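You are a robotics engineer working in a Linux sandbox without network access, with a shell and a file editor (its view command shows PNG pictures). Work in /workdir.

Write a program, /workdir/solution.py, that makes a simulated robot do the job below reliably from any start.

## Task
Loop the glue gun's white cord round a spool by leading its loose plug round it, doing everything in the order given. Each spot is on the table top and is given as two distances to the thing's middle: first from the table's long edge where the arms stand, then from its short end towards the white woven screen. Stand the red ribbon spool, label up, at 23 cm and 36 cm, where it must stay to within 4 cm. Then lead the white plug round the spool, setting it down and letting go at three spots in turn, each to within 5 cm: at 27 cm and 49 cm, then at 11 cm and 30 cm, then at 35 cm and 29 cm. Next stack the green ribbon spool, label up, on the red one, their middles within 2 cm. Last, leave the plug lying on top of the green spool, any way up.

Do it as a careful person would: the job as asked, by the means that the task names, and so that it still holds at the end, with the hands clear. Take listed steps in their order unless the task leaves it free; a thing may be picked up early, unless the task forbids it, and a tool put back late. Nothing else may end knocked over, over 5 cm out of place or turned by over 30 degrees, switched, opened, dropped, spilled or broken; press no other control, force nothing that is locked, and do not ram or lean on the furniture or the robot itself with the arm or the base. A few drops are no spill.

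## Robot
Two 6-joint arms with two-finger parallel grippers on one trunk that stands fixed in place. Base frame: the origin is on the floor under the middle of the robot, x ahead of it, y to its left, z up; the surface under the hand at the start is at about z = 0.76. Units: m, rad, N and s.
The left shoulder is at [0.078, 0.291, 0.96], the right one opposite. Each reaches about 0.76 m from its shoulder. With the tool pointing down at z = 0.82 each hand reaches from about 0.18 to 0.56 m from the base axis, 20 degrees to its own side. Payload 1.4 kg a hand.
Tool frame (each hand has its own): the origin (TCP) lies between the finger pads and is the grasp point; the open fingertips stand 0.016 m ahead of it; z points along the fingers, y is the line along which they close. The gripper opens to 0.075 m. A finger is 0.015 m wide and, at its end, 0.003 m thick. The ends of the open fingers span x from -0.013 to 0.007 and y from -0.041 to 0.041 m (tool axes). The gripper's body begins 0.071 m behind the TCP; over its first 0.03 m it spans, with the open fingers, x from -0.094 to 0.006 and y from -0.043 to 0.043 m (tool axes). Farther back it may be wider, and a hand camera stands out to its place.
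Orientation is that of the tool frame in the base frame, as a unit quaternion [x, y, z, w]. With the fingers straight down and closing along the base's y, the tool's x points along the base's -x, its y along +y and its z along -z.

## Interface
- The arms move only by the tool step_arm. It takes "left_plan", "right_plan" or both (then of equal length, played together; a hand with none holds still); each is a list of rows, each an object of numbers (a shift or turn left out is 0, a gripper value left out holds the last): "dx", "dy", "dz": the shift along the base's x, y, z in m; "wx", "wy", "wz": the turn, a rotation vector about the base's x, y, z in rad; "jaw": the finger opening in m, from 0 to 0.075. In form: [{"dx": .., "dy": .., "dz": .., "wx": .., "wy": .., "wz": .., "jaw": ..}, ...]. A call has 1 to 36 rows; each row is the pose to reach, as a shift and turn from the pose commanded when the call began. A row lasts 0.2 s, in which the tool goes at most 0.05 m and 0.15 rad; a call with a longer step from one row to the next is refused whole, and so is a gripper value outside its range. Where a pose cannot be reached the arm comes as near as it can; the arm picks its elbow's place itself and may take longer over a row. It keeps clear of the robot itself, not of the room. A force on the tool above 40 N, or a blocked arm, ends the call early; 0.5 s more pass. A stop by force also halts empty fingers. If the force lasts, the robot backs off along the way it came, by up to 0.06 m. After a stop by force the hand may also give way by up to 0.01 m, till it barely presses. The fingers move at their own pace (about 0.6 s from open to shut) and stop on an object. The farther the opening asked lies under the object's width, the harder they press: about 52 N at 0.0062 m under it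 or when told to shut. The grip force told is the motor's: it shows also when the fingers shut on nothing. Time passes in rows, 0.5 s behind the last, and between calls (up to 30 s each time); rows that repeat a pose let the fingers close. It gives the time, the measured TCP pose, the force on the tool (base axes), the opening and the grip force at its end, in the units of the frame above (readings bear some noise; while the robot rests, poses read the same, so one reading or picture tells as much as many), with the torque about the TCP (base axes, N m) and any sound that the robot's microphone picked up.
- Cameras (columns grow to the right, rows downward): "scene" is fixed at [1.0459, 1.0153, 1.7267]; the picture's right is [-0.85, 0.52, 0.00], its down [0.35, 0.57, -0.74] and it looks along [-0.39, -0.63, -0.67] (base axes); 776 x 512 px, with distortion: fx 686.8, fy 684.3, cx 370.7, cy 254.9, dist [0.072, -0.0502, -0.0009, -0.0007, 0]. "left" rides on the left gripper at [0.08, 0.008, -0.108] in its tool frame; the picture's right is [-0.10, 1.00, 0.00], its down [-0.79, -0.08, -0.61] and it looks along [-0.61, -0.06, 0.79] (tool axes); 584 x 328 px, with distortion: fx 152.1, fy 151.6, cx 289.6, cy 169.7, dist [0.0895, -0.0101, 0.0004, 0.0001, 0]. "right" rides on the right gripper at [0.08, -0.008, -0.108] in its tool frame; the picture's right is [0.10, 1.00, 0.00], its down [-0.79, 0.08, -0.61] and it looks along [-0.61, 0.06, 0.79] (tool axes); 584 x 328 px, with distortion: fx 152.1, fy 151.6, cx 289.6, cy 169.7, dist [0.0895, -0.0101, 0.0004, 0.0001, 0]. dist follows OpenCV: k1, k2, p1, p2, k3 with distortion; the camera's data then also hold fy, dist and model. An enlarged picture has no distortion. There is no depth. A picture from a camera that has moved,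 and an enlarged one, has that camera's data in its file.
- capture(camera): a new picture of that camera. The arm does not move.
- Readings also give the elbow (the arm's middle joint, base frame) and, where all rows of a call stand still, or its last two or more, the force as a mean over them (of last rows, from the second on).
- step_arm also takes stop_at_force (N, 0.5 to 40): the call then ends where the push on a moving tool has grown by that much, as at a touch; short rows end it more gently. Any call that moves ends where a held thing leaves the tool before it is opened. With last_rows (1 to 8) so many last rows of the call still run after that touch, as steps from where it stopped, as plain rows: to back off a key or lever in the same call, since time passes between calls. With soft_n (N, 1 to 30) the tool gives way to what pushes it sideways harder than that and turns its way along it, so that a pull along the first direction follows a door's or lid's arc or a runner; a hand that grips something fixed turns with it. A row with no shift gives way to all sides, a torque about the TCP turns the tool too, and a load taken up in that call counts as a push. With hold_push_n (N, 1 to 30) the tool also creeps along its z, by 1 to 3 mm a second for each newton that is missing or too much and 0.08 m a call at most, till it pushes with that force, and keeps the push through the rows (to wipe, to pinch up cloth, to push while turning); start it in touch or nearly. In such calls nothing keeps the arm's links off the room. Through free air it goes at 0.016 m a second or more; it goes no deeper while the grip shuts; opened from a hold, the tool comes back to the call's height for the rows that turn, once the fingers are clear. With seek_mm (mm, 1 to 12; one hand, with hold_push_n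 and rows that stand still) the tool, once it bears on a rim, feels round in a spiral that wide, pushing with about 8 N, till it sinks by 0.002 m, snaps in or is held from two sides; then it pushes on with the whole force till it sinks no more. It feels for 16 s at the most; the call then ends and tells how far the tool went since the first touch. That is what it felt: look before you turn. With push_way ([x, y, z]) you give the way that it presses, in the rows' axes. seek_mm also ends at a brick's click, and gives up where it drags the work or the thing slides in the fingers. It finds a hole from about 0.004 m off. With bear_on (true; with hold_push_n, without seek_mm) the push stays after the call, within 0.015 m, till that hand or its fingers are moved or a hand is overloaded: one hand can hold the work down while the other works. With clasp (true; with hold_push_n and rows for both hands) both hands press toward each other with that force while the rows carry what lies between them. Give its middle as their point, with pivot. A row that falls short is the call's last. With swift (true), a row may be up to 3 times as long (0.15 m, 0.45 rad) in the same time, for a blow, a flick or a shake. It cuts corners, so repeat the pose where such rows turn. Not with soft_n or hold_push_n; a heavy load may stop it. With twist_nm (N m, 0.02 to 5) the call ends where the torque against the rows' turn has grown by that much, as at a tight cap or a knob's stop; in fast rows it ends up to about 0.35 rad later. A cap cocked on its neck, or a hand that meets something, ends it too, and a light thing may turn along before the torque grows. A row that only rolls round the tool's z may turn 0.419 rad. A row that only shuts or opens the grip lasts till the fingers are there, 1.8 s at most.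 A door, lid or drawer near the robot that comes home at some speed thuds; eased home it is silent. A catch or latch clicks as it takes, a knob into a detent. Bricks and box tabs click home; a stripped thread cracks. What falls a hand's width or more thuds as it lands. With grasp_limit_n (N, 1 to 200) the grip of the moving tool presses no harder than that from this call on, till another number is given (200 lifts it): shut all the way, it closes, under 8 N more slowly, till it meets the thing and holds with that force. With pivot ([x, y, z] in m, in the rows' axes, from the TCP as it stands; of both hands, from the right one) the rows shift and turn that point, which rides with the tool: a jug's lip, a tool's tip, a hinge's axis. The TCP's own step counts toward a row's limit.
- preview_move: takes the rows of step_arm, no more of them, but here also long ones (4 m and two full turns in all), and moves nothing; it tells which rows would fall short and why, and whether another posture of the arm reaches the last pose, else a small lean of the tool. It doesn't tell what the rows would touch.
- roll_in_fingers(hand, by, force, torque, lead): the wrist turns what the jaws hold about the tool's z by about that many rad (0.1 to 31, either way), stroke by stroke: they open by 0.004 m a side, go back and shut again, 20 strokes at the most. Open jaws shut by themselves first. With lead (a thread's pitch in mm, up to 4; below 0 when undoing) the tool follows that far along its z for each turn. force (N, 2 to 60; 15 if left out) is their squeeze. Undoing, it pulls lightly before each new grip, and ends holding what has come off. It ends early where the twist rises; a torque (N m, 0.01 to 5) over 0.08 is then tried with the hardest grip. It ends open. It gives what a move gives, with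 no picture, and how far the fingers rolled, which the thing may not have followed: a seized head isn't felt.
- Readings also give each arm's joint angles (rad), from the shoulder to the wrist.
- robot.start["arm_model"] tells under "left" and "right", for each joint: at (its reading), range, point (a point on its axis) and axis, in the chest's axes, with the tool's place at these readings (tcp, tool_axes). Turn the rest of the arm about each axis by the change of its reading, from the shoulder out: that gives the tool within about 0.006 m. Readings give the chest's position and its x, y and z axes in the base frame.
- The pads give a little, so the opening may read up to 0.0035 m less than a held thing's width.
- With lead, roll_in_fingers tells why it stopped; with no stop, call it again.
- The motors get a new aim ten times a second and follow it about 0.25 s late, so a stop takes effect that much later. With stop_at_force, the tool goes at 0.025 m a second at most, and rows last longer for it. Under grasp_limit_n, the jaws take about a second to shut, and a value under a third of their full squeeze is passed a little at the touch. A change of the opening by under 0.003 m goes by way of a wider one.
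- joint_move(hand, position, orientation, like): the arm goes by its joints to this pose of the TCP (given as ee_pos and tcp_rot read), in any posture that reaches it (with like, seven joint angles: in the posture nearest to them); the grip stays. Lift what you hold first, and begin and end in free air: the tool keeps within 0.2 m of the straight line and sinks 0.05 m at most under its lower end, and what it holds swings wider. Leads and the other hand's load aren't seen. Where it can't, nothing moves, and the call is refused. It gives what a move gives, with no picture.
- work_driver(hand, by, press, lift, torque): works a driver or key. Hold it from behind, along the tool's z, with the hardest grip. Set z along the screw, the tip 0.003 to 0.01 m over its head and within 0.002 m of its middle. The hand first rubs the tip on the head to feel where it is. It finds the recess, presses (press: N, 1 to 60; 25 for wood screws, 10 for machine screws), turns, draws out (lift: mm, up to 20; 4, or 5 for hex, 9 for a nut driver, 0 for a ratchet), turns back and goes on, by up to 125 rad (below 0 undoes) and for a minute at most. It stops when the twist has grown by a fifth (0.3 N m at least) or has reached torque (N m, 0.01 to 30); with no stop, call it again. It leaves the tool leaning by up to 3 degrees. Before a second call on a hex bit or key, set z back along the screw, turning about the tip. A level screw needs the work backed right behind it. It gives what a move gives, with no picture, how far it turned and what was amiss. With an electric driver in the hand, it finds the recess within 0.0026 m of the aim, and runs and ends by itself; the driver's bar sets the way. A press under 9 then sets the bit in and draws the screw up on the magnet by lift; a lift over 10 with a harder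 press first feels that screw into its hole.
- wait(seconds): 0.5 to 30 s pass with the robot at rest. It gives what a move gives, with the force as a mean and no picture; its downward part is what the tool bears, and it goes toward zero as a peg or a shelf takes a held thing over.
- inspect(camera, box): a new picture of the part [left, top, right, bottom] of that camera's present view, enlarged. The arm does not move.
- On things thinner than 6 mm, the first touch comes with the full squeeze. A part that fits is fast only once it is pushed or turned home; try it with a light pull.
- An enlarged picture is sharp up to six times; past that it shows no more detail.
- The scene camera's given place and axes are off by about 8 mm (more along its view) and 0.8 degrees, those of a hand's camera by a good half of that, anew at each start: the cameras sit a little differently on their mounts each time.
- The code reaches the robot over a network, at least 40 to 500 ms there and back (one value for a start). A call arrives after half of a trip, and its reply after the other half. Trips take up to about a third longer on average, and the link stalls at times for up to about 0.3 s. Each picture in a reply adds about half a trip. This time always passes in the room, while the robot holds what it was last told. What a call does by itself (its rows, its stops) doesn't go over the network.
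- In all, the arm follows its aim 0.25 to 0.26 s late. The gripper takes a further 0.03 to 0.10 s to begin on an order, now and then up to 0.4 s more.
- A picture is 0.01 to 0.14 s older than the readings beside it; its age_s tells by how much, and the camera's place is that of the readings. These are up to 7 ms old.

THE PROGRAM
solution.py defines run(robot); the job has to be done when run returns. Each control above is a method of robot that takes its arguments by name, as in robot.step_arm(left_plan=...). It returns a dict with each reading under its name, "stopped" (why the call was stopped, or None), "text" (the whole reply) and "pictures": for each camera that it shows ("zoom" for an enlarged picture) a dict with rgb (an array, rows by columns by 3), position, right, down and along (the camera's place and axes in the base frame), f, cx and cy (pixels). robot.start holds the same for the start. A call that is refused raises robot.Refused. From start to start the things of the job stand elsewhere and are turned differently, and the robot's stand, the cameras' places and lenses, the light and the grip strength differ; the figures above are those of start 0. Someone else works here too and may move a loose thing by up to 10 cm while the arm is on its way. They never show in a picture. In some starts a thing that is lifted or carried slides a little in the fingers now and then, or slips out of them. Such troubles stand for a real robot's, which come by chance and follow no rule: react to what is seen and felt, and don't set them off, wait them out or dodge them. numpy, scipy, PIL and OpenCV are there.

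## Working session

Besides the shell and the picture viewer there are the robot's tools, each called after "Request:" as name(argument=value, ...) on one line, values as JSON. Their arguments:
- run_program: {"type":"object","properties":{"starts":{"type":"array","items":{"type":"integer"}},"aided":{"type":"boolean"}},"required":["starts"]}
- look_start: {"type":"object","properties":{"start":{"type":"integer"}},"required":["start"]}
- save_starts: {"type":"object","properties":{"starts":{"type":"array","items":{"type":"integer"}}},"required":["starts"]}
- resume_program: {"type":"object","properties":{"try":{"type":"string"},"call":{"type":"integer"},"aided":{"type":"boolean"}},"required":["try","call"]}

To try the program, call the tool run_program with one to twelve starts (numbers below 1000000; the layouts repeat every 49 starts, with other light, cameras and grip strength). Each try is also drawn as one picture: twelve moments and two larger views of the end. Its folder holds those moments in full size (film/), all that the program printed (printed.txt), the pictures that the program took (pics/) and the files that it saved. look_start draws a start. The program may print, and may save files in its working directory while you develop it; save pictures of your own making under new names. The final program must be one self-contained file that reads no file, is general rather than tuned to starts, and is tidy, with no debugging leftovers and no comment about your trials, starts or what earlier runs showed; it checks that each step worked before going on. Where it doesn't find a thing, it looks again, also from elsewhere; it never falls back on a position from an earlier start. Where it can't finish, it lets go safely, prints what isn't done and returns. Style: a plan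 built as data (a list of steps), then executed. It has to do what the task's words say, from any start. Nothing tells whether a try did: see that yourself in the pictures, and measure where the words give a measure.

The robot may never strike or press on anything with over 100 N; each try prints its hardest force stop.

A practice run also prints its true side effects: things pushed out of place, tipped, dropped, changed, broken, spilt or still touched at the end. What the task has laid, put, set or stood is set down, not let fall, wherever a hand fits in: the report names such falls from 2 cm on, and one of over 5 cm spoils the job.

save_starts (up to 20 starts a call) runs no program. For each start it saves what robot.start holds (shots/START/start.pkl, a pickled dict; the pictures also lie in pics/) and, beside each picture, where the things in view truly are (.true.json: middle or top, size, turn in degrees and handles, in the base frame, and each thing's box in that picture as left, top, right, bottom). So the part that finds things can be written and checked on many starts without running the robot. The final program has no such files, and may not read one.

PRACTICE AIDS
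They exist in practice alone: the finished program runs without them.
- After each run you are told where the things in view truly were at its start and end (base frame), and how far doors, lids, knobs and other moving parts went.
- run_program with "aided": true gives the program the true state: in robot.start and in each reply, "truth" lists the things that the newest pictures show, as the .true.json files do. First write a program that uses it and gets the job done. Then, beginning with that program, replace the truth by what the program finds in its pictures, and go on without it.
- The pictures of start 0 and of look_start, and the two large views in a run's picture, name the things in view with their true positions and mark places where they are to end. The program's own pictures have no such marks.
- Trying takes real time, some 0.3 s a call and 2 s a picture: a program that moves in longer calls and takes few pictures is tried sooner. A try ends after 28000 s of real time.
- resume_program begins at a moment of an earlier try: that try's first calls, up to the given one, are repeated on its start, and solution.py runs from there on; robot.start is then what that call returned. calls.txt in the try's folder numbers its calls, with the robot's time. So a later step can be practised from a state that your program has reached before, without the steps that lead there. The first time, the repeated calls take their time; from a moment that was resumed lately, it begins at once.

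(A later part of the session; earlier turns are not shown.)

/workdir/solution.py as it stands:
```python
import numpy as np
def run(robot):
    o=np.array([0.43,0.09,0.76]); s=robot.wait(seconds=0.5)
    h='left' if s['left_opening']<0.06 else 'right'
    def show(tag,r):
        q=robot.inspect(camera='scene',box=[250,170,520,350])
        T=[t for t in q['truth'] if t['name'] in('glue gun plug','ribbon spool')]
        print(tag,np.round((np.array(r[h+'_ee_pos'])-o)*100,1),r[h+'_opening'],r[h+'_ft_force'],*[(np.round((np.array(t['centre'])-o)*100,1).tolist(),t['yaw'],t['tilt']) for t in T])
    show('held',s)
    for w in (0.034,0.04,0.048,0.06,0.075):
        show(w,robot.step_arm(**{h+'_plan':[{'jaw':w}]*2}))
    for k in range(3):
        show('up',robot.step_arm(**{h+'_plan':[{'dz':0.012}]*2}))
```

```bash
cd /workdir && wc -l src/* dev/*.py && cat build.sh && cat src/a_head.py src/b_view.py
```

```text
    47 src/a_head.py
   198 src/b_view.py
   198 src/c_plug.py
   241 src/d_arm.py
   412 src/e_job.py
    13 dev/bias.py
    20 dev/br2.py
    17 dev/brief.py
   152 dev/c_plug_old.py
    34 dev/cal.py
    35 dev/cal2.py
    20 dev/cam.py
    17 dev/cand.py
     6 dev/cord.py
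    90 dev/exp1.py
    19 dev/exp2.py
    41 dev/exp3.py
    20 dev/exp4.py
    24 dev/exp5.py
    13 dev/far.py
    24 dev/fd.py
    25 dev/feat.py
    13 dev/fits.py
    13 dev/kin.py
    10 dev/lay.py
    26 dev/learn.py
    31 dev/lib0.py
    38 dev/lib1.py
    77 dev/lib2.py
    12 dev/m2.py
    20 dev/mk.py
    13 dev/mont.py
    21 dev/pb.py
    28 dev/pb2.py
    12 dev/ph.py
     8 dev/pk.py
    15 dev/plugset.py
    18 dev/probe.py
    24 dev/reach.py
    28 dev/rec.py
    11 dev/resume.py
    22 dev/sheet.py
    17 dev/stages.py
    11 dev/t.py
    24 dev/tb.py
    27 dev/tp.py
    32 dev/tp2.py
    32 dev/tp3.py
     9 dev/tp4.py
    13 dev/tp5.py
     9 dev/truthplug.py
    22 dev/tv.py
     9 dev/whole.py
    66 dev/x.py
  2377 total
#!/bin/bash
# usage: build.sh dev/expN.py
cd /workdir
cat src/a_head.py src/b_view.py $(ls src/c_*.py 2>/dev/null) src/d_arm.py src/e_job.py dev/rec.py "$@" > solution.py
python3 -c "import ast;ast.parse(open('solution.py').read())"
"""Loop the glue gun's cord round the red spool, stack the green spool on it and lay the plug on top."""
from collections import namedtuple

import cv2
import numpy as np
from scipy import ndimage
from scipy.spatial.transform import Rotation

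UP = np.array([0.0, 0.0, 1.0])
FLAT = np.array([1.0, 1.0, 0.0])
TABLE_Z = 0.76
TRAVEL_Z = 0.895  # the hand's lowest point stays above this between places
PLINTH_X, PLINTH_Z = 0.152, 0.845  # the front and the top of the robot's own plinth

# Sizes of the things, in metres.
SPOOL_RADIUS, LABEL_RADIUS, SPOOL_HEIGHT = 0.035, 0.028, 0.034

# The hand, in its tool frame.
OPEN = 0.075
FINGERTIP = np.array([0.007, 0.0, 0.016])


def unit(v):
    return v / np.linalg.norm(v, axis=-1, keepdims=True)


def gap(a, b):
    """Distance between places, seen from above."""
    return np.linalg.norm((np.asarray(a) - b)[..., :2], axis=-1)


def at_height(point, z):
    return np.array([point[0], point[1], z])


def wrap(angle):
    return (angle + np.pi) % (2 * np.pi) - np.pi


def heading(v):
    return np.arctan2(v[..., 1], v[..., 0])


def turn_z(angle):
    return Rotation.from_rotvec(np.outer(angle, UP)).as_matrix().reshape(np.shape(angle) + (3, 3))


# ---------------------------------------------------------------- seeing

class View:
    """A picture together with the geometry of the camera that took it."""

    def __init__(self, picture, shift=0.0):
        self.rgb = picture["rgb"].astype(np.float32)
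        self.position = np.array(picture["position"]) + shift
        self.axes = np.array([picture["right"], picture["down"], picture["along"]])
        self.focal = np.array([picture["f"], picture.get("fy", picture["f"])])
        self.centre = np.array([picture["cx"], picture["cy"]])
        self.dist = np.array(picture.get("dist", np.zeros(5)), float)
        self.size = np.array(self.rgb.shape[1::-1])
        self.clear = np.ones(self.rgb.shape[:2], np.uint8)

    def hide(self, solids):
        """Mark what lies behind these convex solids as not shown."""
        for corners in solids:
            cv2.fillConvexPoly(self.clear, cv2.convexHull(self.project(corners).round().astype(np.int32)), 0)

    def project(self, points):
        """Pixels of points in the base frame."""
        local = (points - self.position) @ self.axes.T
        x, y = np.moveaxis(local[..., :2] / np.maximum(local[..., 2:], 1e-4), -1, 0)
        field = np.sum((np.maximum(abs(self.centre), abs(self.size - self.centre)) / self.focal) ** 2)
        r2 = np.minimum(x * x + y * y, min(field, 4.5))
        k1, k2, _, _, k3 = self.dist
        scale = 1 + r2 * (k1 + r2 * (k2 + r2 * k3))
        return np.clip(np.stack([x * scale, y * scale], -1) * self.focal + self.centre, -2e4, 2e4)

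    def rays(self, pixels):
        flat = (np.reshape(pixels, (-1, 1, 2)) - self.centre) / self.focal
        flat = cv2.undistortPoints(flat, np.eye(3), self.dist)[:, 0]
        return unit(np.c_[flat, np.ones(len(flat))] @ self.axes).reshape(np.shape(pixels)[:-1] + (3,))

    def nearest(self, point, guess, doubt):
        """The place on the line of sight through a point that best suits a guess, given its doubt along each axis."""
        sight = point - self.position
        return self.position + sight * ((guess - self.position) @ (sight / doubt ** 2)) / (sight @ (sight / doubt ** 2))

    def sample(self, points):
        """The picture resampled at a grid of points, and which of them it shows."""
        pixels = self.project(points).astype(np.float32)
        shown = cv2.remap(self.clear, pixels, None, cv2.INTER_NEAREST) > 0
        return cv2.remap(self.rgb, pixels, None, cv2.INTER_LINEAR, borderMode=cv2.BORDER_REPLICATE), shown

    def from_above(self, centre, half, step):
        """The level of centre seen from above, rows along x and columns along y: picture, shown, points."""
        x, y = (np.arange(-round(h / step), round(h / step) + 1) * step for h in np.broadcast_to(half, 2))
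        points = centre + np.stack(np.meshgrid(x, y, [0.0], indexing="ij"), -1)[:, :, 0]
        return (*self.sample(points), points)


def blur(image, sigma):
    return cv2.GaussianBlur(image.astype(np.float32), (0, 0), sigma)


def correlate(image, kernel):
    return cv2.filter2D(image.astype(np.float32), -1, kernel.astype(np.float32), borderType=cv2.BORDER_CONSTANT)


def table_colour(view):
    """The colour of the bare table top in this picture."""
    rgb, shown, _ = view.from_above(np.array([0.45, 0.0, TABLE_Z]), (0.2, 0.3), 0.005)
    pixels = rgb[shown] if shown.sum() > 50 else view.rgb.reshape(-1, 3)
    light = pixels.sum(1)
    return np.median(pixels[light >= np.percentile(light, 40)], axis=0)


def find_edge(points, weight, inward, spread=0.2):
    """The straight line through the most edge points, as (point on it, inward normal), or None."""
    best = (0.0, None, None)
    for angle in np.arange(-spread, spread, 0.003):
        normal = turn_z(angle) @ inward
        offsets = points @ normal
        votes, bins = np.histogram(offsets, np.arange(-1.5, 1.5, 0.002), weights=weight)
        votes = ndimage.uniform_filter1d(votes, 3) * 3
        if votes.max() > best[0]:
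            best = (votes.max(), normal, bins[votes.argmax()] + 0.001)
    support, normal, offset = best
    if support < 0.08:
        return None
    on_line = points[abs(points @ normal - offset) < 0.004]
    middle = on_line.mean(0)
    across = np.r_[np.linalg.svd((on_line - middle)[:, :2], full_matrices=False)[2][1], 0.0]
    return middle, across * np.sign(across @ inward), support


def table_edge(view, inward, centre, half):
    """The table top's edge that faces the given way, within half of centre."""
    step = 0.002
    rgb, shown, points = view.from_above(at_height(centre, TABLE_Z), half, step)
    tone = np.log(blur(rgb, 1.0) + 8) - np.log(table_colour(view) + 8)
    light = tone.mean(2)
    like_table = shown & (light > -0.75) & (np.ptp(tone, axis=2) < 0.22)
    axis, sign = int(abs(inward[1])), int(inward.sum())
    rise = sign * np.gradient(light, axis=axis)
    inside = np.roll(ndimage.uniform_filter1d(like_table * 1.0, 13, axis), -9 * sign, axis)
    outside = np.roll(ndimage.uniform_filter1d(light, 9, axis), 6 * sign, axis)
    crest = (rise > 0.035) & (rise >= ndimage.maximum_filter1d(rise, 5, axis))
    crest &= (inside > 0.9) & (outside < np.roll(light, -4 * sign, axis) - 0.2)
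    crest &= ndimage.binary_erosion(shown, iterations=5)
    return find_edge(points[crest], np.full(crest.sum(), step), inward)


def colour_share(rgb, white, colour):
    """How red or green each pixel is, from 0 to 1."""
    r, g, b = np.moveaxis(rgb / white, -1, 0)
    if colour == "red":
        return np.clip(((r - np.maximum(g, b)) / (r + 0.1) - 0.12) / 0.2, 0, 1)
    return np.clip(((g - np.maximum(r, b - 0.03)) / (g + 0.1) - 0.04) / 0.1, 0, 1)


def ring(inner, outer):
    """An averaging kernel over a ring, radii in pixels."""
    n = int(outer) + 2
    radius = np.hypot(*np.mgrid[-n:n + 1, -n:n + 1])
    kernel = np.clip(radius - inner + 0.5, 0, 1) * np.clip(outer - radius + 0.5, 0, 1)
    return kernel / kernel.sum()


def spot_spool(view, colour, white, centre, half):
    """Rough middle of the top of the spool of this colour within half of centre, or None."""
    step = 0.003
    rgb, shown, points = view.from_above(centre, half, step)
    share = colour_share(rgb, white, colour) * shown
    score = correlate(share, ring(-1, 0.028 / step)) - 2 * correlate(share, ring(0.075 / step, 0.09 / step))
    best = np.unravel_index(score.argmax(), score.shape)
    return points[best] if score[best] > 0.3 else None


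def colour_middle(view, colour, white, centre, half):
    """The middle of all that has this colour within half of centre, seen on its level; None if there is little."""
    rgb, shown, points = view.from_above(centre, half, 0.002)
    coloured = shown & (colour_share(rgb, white, colour) > 0.5)
    return points[coloured].mean(0) if coloured.sum() > 200 else None


def edge_tensor(rgb, sigma, floor):
    """Strength of edges (0 to 1) times cos and sin of twice their normal's angle, and the strength itself."""
    tone = np.log(blur(rgb, sigma) + 10)
    tone = np.dstack([tone.mean(2), 2 * (tone[..., 2] - tone[..., 0])])
    a, b = np.gradient(tone, axis=(0, 1))
    aa, bb, ab = (a * a).sum(2), (b * b).sum(2), (a * b).sum(2)
    norm = aa + bb + floor ** 2
    return (aa - bb) / norm, 2 * ab / norm, (aa + bb) / norm


def measure_spool(view, colour, white, guess):
    """Middle of a spool's top from its label and rim, whose size gives the distance; None if they don't show."""
    step = 0.0007
    rgb, shown, points = view.from_above(guess, 0.075, step)
    cos2, sin2, _ = (part * shown for part in edge_tensor(rgb, 1.2, 0.02))
    share = colour_share(rgb, white, colour) * shown
    best = (0.0, None, None)
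    for scale in np.arange(0.82, 1.2, 0.01):
        label, rim = LABEL_RADIUS * scale / step, SPOOL_RADIUS * scale / step
        score = 0.5 * (correlate(share, ring(label - 5, label - 2)) - correlate(share, ring(label + 2, rim - 2)))
        for radius, weight in ((label, 0.7), (rim, 0.3)):
            kernel = ring(radius - 0.7, radius + 0.7)
            n = len(kernel) // 2
            angle = 2 * np.arctan2(*np.mgrid[-n:n + 1, -n:n + 1][::-1])
            score += weight * (correlate(cos2, kernel * np.cos(angle)) + correlate(sin2, kernel * np.sin(angle)))
        if score.max() > best[0]:
            best = (score.max(), points[np.unravel_index(score.argmax(), score.shape)], scale)
    score, middle, scale = best
    if score < 0.3:
        return None
    return view.position + (middle - view.position) / scale, score


def camera_shift(view, pos, rot, opening):
    """How far a hand camera truly sits from its stated place (tool axes), judged by the fingertips; or None."""
    step, n = 0.00025, 28
    middle = pos + rot @ FINGERTIP
    sight = unit(middle - view.position)
    across = unit(rot[:, 1] - sight * (sight @ rot[:, 1]))
    back = np.cross(across, sight) * -np.sign(np.cross(across, sight) @ rot[:, 0])
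    rows, cols = np.mgrid[-n:n + 1, -n:n + 1] * step
    tips, strengths = [], []
    for side in (-1, 1):
        nominal = middle + side * rot[:, 1] * (opening / 2 + 0.001)
        a, b = np.mgrid[-90:91, -90:91] * step
        points = nominal + a[..., None] * back + side * b[..., None] * across
        light = np.log(blur(view.sample(points)[0].mean(2), 1.0) + 10)
        inside = (rows > 0) & (cols > -0.0009 - 0.1 * rows) & (cols < 0.0011 + 0.62 * rows)
        outside = ndimage.binary_dilation(inside, iterations=7) & ~inside
        score = correlate(light, outside / outside.sum() - inside / inside.sum())[n:-n, n:-n]
        best = np.unravel_index(score.argmax(), score.shape)
        tips.append(points[n:-n, n:-n][best])
        strengths.append(score[best])
    apart = tips[1] - tips[0]
    scale = (opening + 0.002) / np.linalg.norm(apart)
    if min(strengths) < 0.5 or abs(scale - 1) > 0.1 or abs(unit(apart) @ back) > 0.04:
        return None
    return rot.T @ (middle - view.position - scale * (np.mean(tips, 0) - view.position))
```

```bash
cd /workdir && cat src/c_plug.py
```

```text
# The plug's own axes: x across its pins, y along its cord, z from the pins to its back. Origin: its body's middle.
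PLUG_HALF, PLUG_ROUND = np.array([0.015, 0.017, 0.011]), 0.006
PIN_PLACE, PIN_RADIUS, PIN_LENGTH = 0.0095, 0.002, 0.019
SLEEVE_RADIUS, SLEEVE_LENGTH, CORD_RADIUS = 0.0042, 0.0155, 0.0019
Plug = namedtuple("Plug", "score centre rot")

# What a part's outline gains from an edge along it (two layers), pays for its length and gains from a whiter inside.
BODY_WEIGHTS, LEAD_WEIGHTS, PIN_WEIGHTS = np.float32([(1, 1, cost, white, white) for cost, white in
                                                      ((0.48, 0.28), (0.7, 0.68), (0.42, 0.0))])


def plug_rods():
    """The plug as short round rods: middle, direction, radius, length, the two faces they join and weights."""
    rods = []

    def add(a, b, radius, count, weights, faces=np.zeros((2, 3))):
        a, b = np.array(a), np.array(b)
        for part in (np.arange(count) + 0.5) / count:
            for side in (-1, 1):
                rods.append((a + part * (b - a), side * unit(b - a), radius, np.linalg.norm(b - a) / count, faces, weights))

    core = PLUG_HALF - PLUG_ROUND
    for i in range(3):
        along, u, v = np.roll(np.eye(3), -i, axis=0)
        for faces in np.array([(u, v), (u, -v), (-u, v), (-u, -v)]):
            add((faces.sum(0) - 1.2 * along) * core, (faces.sum(0) + 1.2 * along) * core, PLUG_ROUND, 4, BODY_WEIGHTS, faces)
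    root, end = PLUG_HALF[1], PLUG_HALF[1] + SLEEVE_LENGTH
    add((0, root, 0), (0, end, 0), SLEEVE_RADIUS, 3, LEAD_WEIGHTS)
    add((0, end, 0), (0, end + 0.01, 0), CORD_RADIUS, 2, LEAD_WEIGHTS)
    for x in (-PIN_PLACE, PIN_PLACE):
        add((x, 0, -PLUG_HALF[2]), (x, 0, -PLUG_HALF[2] - PIN_LENGTH), PIN_RADIUS, 4, PIN_WEIGHTS)
    return [np.array(part, np.float32) for part in zip(*rods)]


def plug_marks():
    """Points on the body's bare faces and on its rounded creases: place, direction (none on a face), faces."""
    middle, way, radius, _, faces, _ = (part[::4] for part in RODS)
    marks = [(m + r * unit(f.sum(0)), w, f) for m, w, r, f in zip(middle, way, radius, faces) if f.any()]
    for face in np.array([(1, 0, 0), (-1, 0, 0), (0, -1, 0), (0, 0, 1)]):
        for a, b in np.mgrid[-1:2, -1:2].reshape(2, -1).T:
            inside = 0.8 * (a * np.roll(face, 1) + b * np.roll(face, 2)) * (PLUG_HALF - PLUG_ROUND)
            marks.append((face * PLUG_HALF + inside, np.zeros(3), (face, face)))
    return [np.array(part, np.float32) for part in zip(*marks)]


RODS = plug_rods()
MARKS = plug_marks()


def plug_extent(rot, way):
    """How far plugs so turned reach from their middle in a direction."""
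    return (RODS[2] + (way @ rot) @ RODS[0].T).max(-1)


def plug_outline(centre, rot, eye):
    """The outline that plugs at these poses show to the eye: points, directions and visible lengths."""
    middle, way, radius, length, faces, _ = RODS
    rot = rot.astype(np.float32)
    sight = unit((eye - centre).astype(np.float32)[:, None] @ rot - middle)
    normal = np.cross(way, sight)
    lengths = length * np.linalg.norm(normal, axis=-1)
    normal = unit(normal + 1e-9)
    points = middle + radius[:, None] * normal
    lengths *= ((normal * faces[:, 0]).sum(-1) >= 0) & ((normal * faces[:, 1]).sum(-1) >= 0)
    slabs = (np.float32([-1, 1])[:, None, None, None] * np.float32(PLUG_HALF - 0.002) - points) / (sight + 1e-9)
    behind = (slabs.min(0).max(-1) < slabs.max(0).min(-1)) & (slabs.max(0).min(-1) > 0) & ~faces.any((1, 2))
    back = np.swapaxes(rot, 1, 2)
    return centre[:, None] + points @ back, way @ back, lengths * ~behind


class EdgeMap:
    """The sharp edges and the shading of a view, on a plane through a point and square to the line of sight."""

    STEP = 0.0006

    def __init__(self, view, centre, half):
        self.eye, self.half = view.position, round(half / self.STEP)
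        sight = unit(centre - self.eye)
        across = unit(np.cross(view.axes[1], sight))
        self.axes = np.array([across, np.cross(sight, across), sight])
        self.focal = np.linalg.norm(centre - self.eye) / self.STEP
        rows, cols = np.mgrid[-self.half:self.half + 1, -self.half:self.half + 1] * self.STEP
        self.points = centre + cols[..., None] * self.axes[0] + rows[..., None] * self.axes[1]
        rgb, shown = view.sample(self.points)
        tone = np.log(rgb + 10)
        tone = np.dstack([tone.mean(2), tone[..., 2] - tone[..., 0]])
        fine, middle, coarse = (np.array(np.gradient(blur(tone, sigma), axis=(0, 1))) for sigma in (0.9, 2.0, 4.0))
        b, a = fine * np.clip(1 - (fine * coarse).sum(0) / ((fine * fine).sum(0) + 1e-9), 0, 1)
        aa, bb, ab = (a * a).sum(2), (b * b).sum(2), (a * b).sum(2)
        noise = max(2.5 * np.sqrt(np.median((aa + bb)[shown])), 0.003) if shown.any() else 1.0
        norm = np.maximum(aa + bb, 0.8 * ndimage.maximum_filter(aa + bb, 3)) + noise ** 2
        b, a = middle[..., 1] / np.sqrt((middle[..., 1] ** 2).sum(0) + 0.008 ** 2)
        layers = [(aa - bb) / norm, 2 * ab / norm, np.ones_like(norm), a, b]
        self.sharp = blur(np.where(shown[..., None], np.dstack(layers), [0, 0, 0.8, 0, 0]), 0.55)
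        self.soft = blur(self.sharp, 1.5) * np.float32([1.4, 1.4, 1, 1.2, 1.2])
        b, a = middle[..., 0]
        norm = a * a + b * b + 0.007 ** 2
        self.shade = np.dstack([(a * a - b * b) / norm, 2 * a * b / norm, 0.5 - (a * a + b * b) / norm])
        self.shade = (self.shade * shown[..., None]).astype(np.float32)

    def pixels(self, points):
        local = (points - self.eye) @ self.axes.T
        return (local[..., :2] / local[..., 2:] * self.focal + self.half).astype(np.float32)

    def lines(self, points, ways):
        """Pixels of short lines, and their directions in the map."""
        pixels = self.pixels(points)
        return pixels, heading(self.pixels(points + 0.002 * ways) - pixels)

    @staticmethod
    def factors(angle):
        """What turns the map's layers into the evidence for an outline with this direction."""
        return np.stack([-np.cos(2 * angle), -np.sin(2 * angle), -np.ones_like(angle), np.sin(angle), -np.cos(angle)], -1)

    def outline(self, centre, rot):
        """Pixels along the outlines of plugs at these poses, with their directions and their weights."""
        points, ways, lengths = plug_outline(centre, rot, self.eye)
        kept = np.argsort(-lengths, axis=1)[:, :56]
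        poses = np.arange(len(kept))[:, None]
        return (*self.lines(points[poses, kept], ways[poses, kept]), lengths[poses, kept, None] / 0.1 * RODS[5][kept])

    def match(self, centre, rot, soft=False):
        """How well the edges and the shading agree with plugs at these poses."""
        pixels, angle, weights = self.outline(centre, rot)
        found = cv2.remap(self.soft if soft else self.sharp, pixels, None, cv2.INTER_LINEAR)
        score = (found * self.factors(angle) * weights).sum((1, 2))
        place, way, faces = MARKS
        back = np.swapaxes(rot, 1, 2)
        facing = np.einsum("nk,mfk->nmf", (unit(self.eye - centre)[:, None] @ rot)[:, 0], faces).min(-1)
        pixels, angle = self.lines(centre[:, None] + place @ back, way @ back)
        found = cv2.remap(self.shade, pixels, None, cv2.INTER_LINEAR)
        crease = 0.037 * np.clip(facing / 0.3 - 0.5, 0, 1) * (1 + (found[..., :2] * self.factors(angle)[..., :2]).sum(-1))
        face = 0.058 * np.clip(facing / 0.7 - 0.4, 0, 1) * found[..., 2]
        return score + np.where(way.any(1), crease, face).sum(-1)

    def scan(self, centre, rots, within):
        """For each orientation, the best score of the outline alone and its place within a distance of centre."""
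        reach = round(within / self.STEP / 2)
        layers = np.moveaxis(self.sharp @ (self.factors(np.float32(np.arange(24) * np.pi / 12)) * BODY_WEIGHTS).T, 2, 0)
        layers = np.array([blur(ndimage.maximum_filter(layer, 3), 1.0)[::2, ::2] for layer in layers])
        windows = np.lib.stride_tricks.sliding_window_view(layers, (2 * reach + 1,) * 2, (1, 2))
        pixels, angle, weights = self.outline(centre + np.zeros((len(rots), 1)), rots)
        cols, rows = np.moveaxis(np.clip((pixels / 2).round().astype(int) - reach, 0, windows.shape[1] - 1), 2, 0)
        found, step = [], 2 * np.linalg.norm(centre - self.eye) / self.focal
        for kind, row, col, share, rot in zip((angle * 12 / np.pi).round().astype(int) % 24, rows, cols, weights[..., 0], rots):
            score = np.tensordot(share.astype(np.float32), windows[kind, row, col], 1)
            down, right = np.array(np.unravel_index(score.argmax(), score.shape)) - reach
            found.append(Plug(score.max(), centre + step * (right * self.axes[0] + down * self.axes[1]), rot))
        return found


def refine_plug(edges, plug, level, stages):
    """Improve a pose of the plug by ever finer random trials; poses in which it rests on the level are favoured."""
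    def score(centres, rots, soft=False):
        lifted = centres[:, 2] - level - plug_extent(rots, -UP)
        strain = (rots[:, 2, 1] / 0.6) ** 2 + (1 - rots[:, 2, 2]) ** 2 + np.minimum((lifted / 0.011) ** 2, 8)
        return edges.match(centres, rots, soft) - 0.02 * strain

    _, centre, rot = plug
    spread = np.array([0.0012, 0.0012, min(0.055 * edges.focal * edges.STEP, 0.01), 0.17, 0.17, 0.17])
    for stage in stages:
        steps = np.random.default_rng(stage).standard_normal((80, 6)) * spread * 0.92 ** stage
        frame = np.array([*edges.axes[:2], unit(centre - edges.eye)])
        scores = score(centre + steps[:, :3] @ frame, Rotation.from_rotvec(steps[:, 3:]).as_matrix() @ rot, stage < 6)
        step = steps[np.argsort(-scores)[:6]].mean(0)
        centre, rot = centre + step[:3] @ frame, Rotation.from_rotvec(step[3:]).as_matrix() @ rot
    return Plug(score(centre[None], rot[None])[0], centre, rot)


def best_apart(plugs, count):
    """The best of these poses, leaving out those that are much like a better one."""
    kept = []
    for plug in sorted(plugs, key=lambda plug: -plug.score):
        if len(kept) < count and all(gap(plug.centre, o.centre) > 0.01 or np.trace(plug.rot.T @ o.rot) < 2.65 for o in kept):
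            kept.append(plug)
    return kept


def find_plug(view, guess, within, level):
    """The likeliest poses of a plug that rests on a level within a distance of the guess."""
    grid = np.meshgrid(np.arange(0, 360, 12), (-20, 0, 20, 45), (0, -20, 20, -45, 45, -65, 65, -90, 90, -125, 125, 180))
    rots = Rotation.from_euler("ZXY", np.stack(grid, -1).reshape(-1, 3), degrees=True).as_matrix()
    doubt, centre = np.array([within / 2, within / 2, 0.008]), guess
    for within, rots, sizes in ((within, rots[::3], [1.0]), (0.012, rots, [0.9, 1.0, 1.1])):
        centre = view.nearest(centre, at_height(guess, level + 0.026), doubt)
        edges = EdgeMap(view, centre, within + 0.055)
        starts = [plug for size in sizes for plug in edges.scan(edges.eye + (centre - edges.eye) / size, rots, within)]
        if len(sizes) == 1:
            starts = [plug._replace(centre=view.nearest(plug.centre, at_height(guess, level + 0.026), doubt)) for plug in starts]
        found = best_apart([refine_plug(edges, plug, level, range(0, 10, 2)) for plug in best_apart(starts, 16)], 4)
        centre = found[0].centre
    found = best_apart([refine_plug(edges, plug, level, range(2, 18)) for plug in found], 4)
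    twins = [found[0]._replace(rot=found[0].rot @ twin) for twin in Rotation.create_group("O").as_matrix()]
    twins = best_apart([refine_plug(edges, plug, level, (5, 8, 11)) for plug in twins], 3)
    found += [refine_plug(edges, plug, level, range(2, 18)) for plug in twins]
    return best_apart(found, 3)
```

```bash
cd /workdir && cat src/d_arm.py
```

```text
# ---------------------------------------------------------------- moving

HAND_BALLS = np.array([(0, 0, 0), (-0.015, 0, -0.04), (-0.07, 0, -0.08), (-0.015, 0, -0.08), (-0.044, 0, -0.12),
                       (0.04, 0, -0.11), (0.08, 0, -0.108)])
BALLS = np.array([0.03, 0.045, 0.08, 0.065, 0.045, 0.02, 0.025, 0.045, 0.05, 0.04, 0.04])


def outside(a, b):
    """Distance from a corner-shaped solid, given the distances beyond its two faces; negative inside it."""
    return np.hypot(np.maximum(a, 0), np.maximum(b, 0)) + np.minimum(np.maximum(a, b), 0)


def tool_rotation(bearing, pitch, yaw, roll):
    """Tool orientation from the arm's bearing and its wrist angles; all zero is fingers down, camera behind."""
    bearing, pitch, yaw, roll = np.broadcast_arrays(bearing, pitch, yaw, roll)
    lean = Rotation.from_euler("ZYX", np.stack([bearing, -pitch, yaw], -1).reshape(-1, 3)).as_matrix()
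    return (lean @ np.diag([-1.0, 1.0, -1.0]) @ turn_z(roll.ravel() * 1.0)).reshape(roll.shape + (3, 3))


def hand_outline(opening):
    """Points on the outside of the fingers, the gripper's body and the camera, in the tool frame."""
    fingers = [(x, side * (opening / 2 + thick), z) for side in (-1, 1)
               for z, thick, xs in ((0.016, 0.003, (-0.013, 0.007)), (-0.01, 0.007, (-0.025, 0.007)),
                                    (-0.04, 0.016, (-0.05, 0.007)), (-0.065, 0.026, (-0.09, -0.04, 0.007)))
               for x in xs]
    camera = [np.array([0.08, 0.0, -0.108]) + d for d in np.r_[np.eye(3), -np.eye(3)] * [0.017, 0.025, 0.017]]
    return np.array(fingers + camera + [(0.04, 0.0, -0.11), (0.006, 0.0, -0.071), (-0.094, 0.0, -0.071)])


def hand_solids(opening):
    """Convex solids that cover the fingers and the gripper's body, in the tool frame."""
    cuts = ((0.017, 0.004, -0.007), (-0.004, 0.008, -0.017), (-0.03, 0.02, -0.035), (-0.052, 0.03, -0.06), (-0.071, 0.03, -0.09))
    solids = [[(x, y, z) for x in (-0.094, 0.008) for y in (-0.062, 0.062) for z in (-0.06, -0.1)]]
    for side in (-1, 1):
        for pair in zip(cuts, cuts[1:]):
            solids.append([(x, side * (opening / 2 + y), z) for z, thick, back in pair
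                           for x in (back, 0.008) for y in (-0.001, thick)])
    return np.array(solids)


class Reach:
    """Closed-form kinematics of one arm, from the robot's own description of it."""

    def __init__(self, model, chest):
        joints = [0, 1, 3, 4, 5, 6]
        points, axes = np.array(model["point"])[joints] + chest, np.array(model["axis"])[joints]
        tcp, rot = np.array(model["tcp"]) + chest, np.array(model["tool_axes"]).T
        wrist = points[5] + axes[5] * ((points[4] - points[5]) @ axes[5])
        self.base = at_height(points[0], points[1, 2])
        self.stand_off = gap(points[1], self.base)
        self.links = np.linalg.norm(np.diff([*points[1:4], wrist], axis=0), axis=1)
        self.wrist = rot.T @ (wrist - tcp)
        ranges = np.array(model["range"])[joints[1:]]
        self.limits = ranges + (self.joints(tcp, rot)[0] - np.array(model["at"])[joints[1:]])[:, None]
        self.limits[3:] = np.diff(ranges[3:]) / 2 * [-1, 1]

    def wrist_angles(self, pos, rot):
        """Bearing, pitch, yaw and roll, as tool_rotation takes them."""
        z, x = rot[..., 2], rot[..., 0]
        out = unit((pos + rot @ self.wrist - self.base) * FLAT)
        pitch = np.arctan2((z * out).sum(-1), -z[..., 2])
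        yaw = np.arcsin(np.clip((z * np.cross(UP, out)).sum(-1), -1, 1))
        back = -out * np.cos(pitch)[..., None] - UP * np.sin(pitch)[..., None]
        roll = np.arctan2((np.cross(back, x) * z).sum(-1), (back * x).sum(-1))
        return np.stack([heading(out), pitch, yaw, roll], -1)

    def joints(self, pos, rot):
        """Shoulder, elbow and the three wrist joints for tool poses, and the span from shoulder to wrist."""
        _, pitch, yaw, roll = np.moveaxis(self.wrist_angles(pos, rot), -1, 0)
        upper, fore, link = self.links
        wrist = pos + rot @ self.wrist
        out = gap(wrist, self.base) - self.stand_off - link * np.sin(pitch)
        rise = wrist[..., 2] - self.base[2] + link * np.cos(pitch)
        span = np.hypot(out, rise)
        bend = np.arccos(np.clip((span ** 2 - upper ** 2 - fore ** 2) / (2 * upper * fore), -1, 1))
        shoulder = np.arctan2(out, rise) - np.arctan2(fore * np.sin(bend), upper + fore * np.cos(bend))
        return np.stack([shoulder, bend, np.pi - pitch - shoulder - bend, yaw, roll], -1), span

    def spare(self, pos, rot):
        """Reach left over at these tool poses; negative where a pose is out of reach or near a joint's end."""
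        q, span = self.joints(pos, rot)
        free = ((q > self.limits[:, 0] + 0.08) & (q < self.limits[:, 1] - 0.08)).all(-1)
        free &= (abs(q[..., 3]) < 0.9) & (span > 0.15)
        return np.where(free, self.links[:2].sum() - span, -1.0)

    def ease(self, pos, rot):
        """These poses, changed as far as the arm's length, its wrist and the robot's body demand."""
        for _ in range(8):
            q, span = self.joints(pos, rot)
            bearing, pitch, yaw, roll = self.wrist_angles(pos, rot).T
            pos = pos + np.outer(np.maximum(0.008 - self.room(pos, rot), 0.0), [0.7, 0.0, 0.3])
            pos = pos - np.maximum(span - self.links[:2].sum() + 0.008, 0.0)[:, None] * turn_z(bearing)[..., 0]
            pitch = pitch + 0.6 * np.clip(q[:, 2] - self.limits[2, 1] + 0.08, 0.0, 0.3)
            rot = tool_rotation(bearing, pitch, np.clip(yaw, -0.95, 0.95), np.clip(roll, *self.limits[4] * 0.97))
        return pos, rot

    def between(self, pos, rot, step):
        """Poses a row apart on the way from the first of these through the others, turning by the wrist's own angles."""
        places = np.c_[pos, self.wrist_angles(pos, rot)]
        fine = tool_rotation(*np.linspace(places[:-1, 3:], places[1:, 3:], 11).T)
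        turns = 10 * np.arccos(np.clip(((fine[:, 1:] * fine[:, :-1]).sum((2, 3)) - 1) / 2, -1, 1)).max(1)
        counts = np.maximum(np.linalg.norm(np.diff(pos, axis=0), axis=1) / step, turns / 0.14).astype(int) + 1
        way = np.concatenate([np.linspace(a, b, count + 1)[1:] for a, b, count in zip(places, places[1:], counts)])
        return way[:, :3], tool_rotation(*way[:, 3:].T)

    def balls(self, pos, rot):
        """Centres of the balls (radii in BALLS) that cover the hand and the forearm at these poses."""
        shoulder = self.joints(pos, rot)[0][..., :1]
        pitch = self.wrist_angles(pos, rot)[..., 1:2]
        wrist = pos + rot @ self.wrist
        out = unit((wrist - self.base) * FLAT)
        elbow = self.base + self.stand_off * out + self.links[0] * (np.sin(shoulder) * out + np.cos(shoulder) * UP)
        joint = wrist - self.links[2] * (np.sin(pitch) * out - np.cos(pitch) * UP)
        arm = np.stack([wrist, joint, 0.67 * joint + 0.33 * elbow, 0.33 * joint + 0.67 * elbow], -2)
        return np.concatenate([pos[..., None, :] + HAND_BALLS @ np.swapaxes(rot, -1, -2), arm], -2)

    def room(self, pos, rot):
        """How far the hand stays from the robot's plinth and from the foot of its own arm."""
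        balls = self.balls(pos, rot)
        plinth = outside(balls[..., 0] - PLINTH_X, balls[..., 2] - PLINTH_Z)
        foot = outside(gap(balls, self.base) - 0.055, balls[..., 2] - self.base[2])
        return np.minimum((np.minimum(plinth, foot) - BALLS).min(-1), gap(pos + rot @ self.wrist, self.base) - 0.06)

    def facing(self, pos, pitch=0.0, roll=0.0):
        """The orientation that leans the fingers outwards by pitch at this place."""
        rot = tool_rotation(heading(pos - self.base), pitch, 0.0, roll)
        return tool_rotation(heading(pos + rot @ self.wrist - self.base), pitch, 0.0, roll)


class Hand:
    """One arm with its gripper and camera."""

    def __init__(self, link, name):
        start = link.robot.start
        self.link, self.name = link, name
        self.reach = Reach(start["arm_model"][name], np.array(start["chest position"]))
        self.aim = self.pose()
        self.lens = View(start["pictures"][name])
        pos, rot = self.aim
        self.mount = rot.T @ (self.lens.position - pos), self.lens.axes @ rot
        self.shifts = []

    def pose(self):
        reading = self.link.reading
        return np.array(reading[f"{self.name}_ee_pos"]), Rotation.from_quat(reading[f"{self.name}_tcp_rot"]).as_matrix()

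    def opening(self):
        return self.link.reading[f"{self.name}_opening"]

    def send(self, rows, **options):
        reading = self.link.reading = self.link.robot.step_arm(**{f"{self.name}_plan": rows}, **options)
        return not reading["stopped"] and "out of reach" not in reading["text"]

    def follow(self, poses, step=0.015, jaw=None, ease=False):
        """Move through the poses; False if the move was stopped or fell short."""
        way = self.reach.between(*map(np.array, zip(self.aim, *poses)), step)
        if ease:
            way = self.reach.between(*map(np.array, zip(self.aim, *zip(*self.reach.ease(*way)))), 0.048)
        way = list(zip(*way))
        way.append(way[-1])
        while way:
            batch, way = way[:36], way[36:]
            pos, rot = map(np.array, zip(*batch))
            values = np.c_[pos - self.aim[0], Rotation.from_matrix(rot @ self.aim[1].T).as_rotvec()]
            grip = {} if jaw is None else {"jaw": jaw}
            done = self.send([dict(zip(("dx", "dy", "dz", "wx", "wy", "wz"), row), **grip) for row in values.tolist()])
            self.aim = batch[-1] if done else self.pose()
            if not done:
                return False
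        return True

    def error(self, pos, rot):
        now_pos, now_rot = self.pose()
        return pos - now_pos, Rotation.from_matrix(rot @ now_rot.T)

    def shift(self, by, step=0.01):
        return self.follow([(self.aim[0] + by, self.aim[1])], step)

    def settle(self, pos, rot, tolerance=(0.003, 0.003, 0.003), tries=4):
        """Correct the aim until the readings agree with the pose, within a tolerance along each tool axis."""
        for attempt in range(tries + 1):
            shift, turn = self.error(pos, rot)
            off = abs(shift @ rot) > tolerance
            if not off.any() and turn.magnitude() < 0.04:
                return True
            aim = self.aim[0] + 0.8 * rot @ (shift @ rot * np.where(off, 1.0, 0.5))
            if attempt == tries or np.linalg.norm(aim - pos) > 0.025:
                return False
            self.follow([(aim, turn.as_matrix() @ self.aim[1])], 0.01)

    def travel(self, pos, rot, jaw=None):
        """Go to a pose, or near it, by way of the free air over the things on the table."""
        def raised(pos, rot):
            lowest = (pos[:, None] + hand_outline(OPEN) @ np.swapaxes(rot, 1, 2))[..., 2].min(1)
            return pos + np.outer(np.maximum(TRAVEL_Z - lowest, 0.0), UP), rot

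        if gap(self.aim[0], pos) > 0.04 or self.error(pos, rot)[1].magnitude() > 0.3:
            ends = raised(*map(np.array, zip(self.aim, (pos, rot))))
            over = zip(*raised(*self.reach.between(*ends, 0.04)))
            if not self.follow([next(zip(*ends)), *over], 0.046, jaw, ease=True):
                return False
        return self.follow([(pos, rot)], 0.025, jaw, ease=True)

    def set_jaw(self, opening, force=None):
        self.send([{"jaw": opening}] * 2, **({"grasp_limit_n": force} if force else {}))

    def look(self, point=None, radius=None):
        """A picture from the hand camera; enlarged round a point if one is given."""
        pos, rot = self.pose()
        if point is None:
            picture = self.link.robot.capture(camera=self.name)["pictures"][self.name]
        else:
            self.lens.position, self.lens.axes = pos + rot @ self.mount[0], self.mount[1] @ rot.T
            picture = self.link.enlarge(self.name, self.lens, point, radius)
            if self.opening() > 0.05:
                shift = camera_shift(View(picture), pos, rot, self.opening())
                if shift is not None:
                    self.shifts.append(shift)
        view = View(picture, rot @ np.median(self.shifts, axis=0) if self.shifts else 0.0)
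        view.hide(pos + hand_solids(self.opening()) @ rot.T)
        return view


class Link:
    """The robot and its latest readings."""

    def __init__(self, robot):
        self.robot, self.reading = robot, robot.start

    def enlarge(self, camera, lens, point, radius):
        """An enlarged picture of a ball round the point."""
        sight = unit(point - lens.position)
        side = unit(np.cross(sight, lens.axes[1]))
        pixels = lens.project(point + radius * np.array([side, -side, np.cross(sight, side), np.cross(side, sight)]))
        middle, half = pixels.mean(0), np.ptp(pixels, axis=0) / 2
        half = lens.size / 2 * np.clip((2 * half / lens.size).max(), 1 / 6, 0.9)
        middle = np.clip(middle, half, lens.size - half)
        box = np.r_[np.ceil(middle - half), np.floor(middle + half)].astype(int).tolist()
        return self.robot.inspect(camera=camera, box=box)["pictures"]["zoom"]
```

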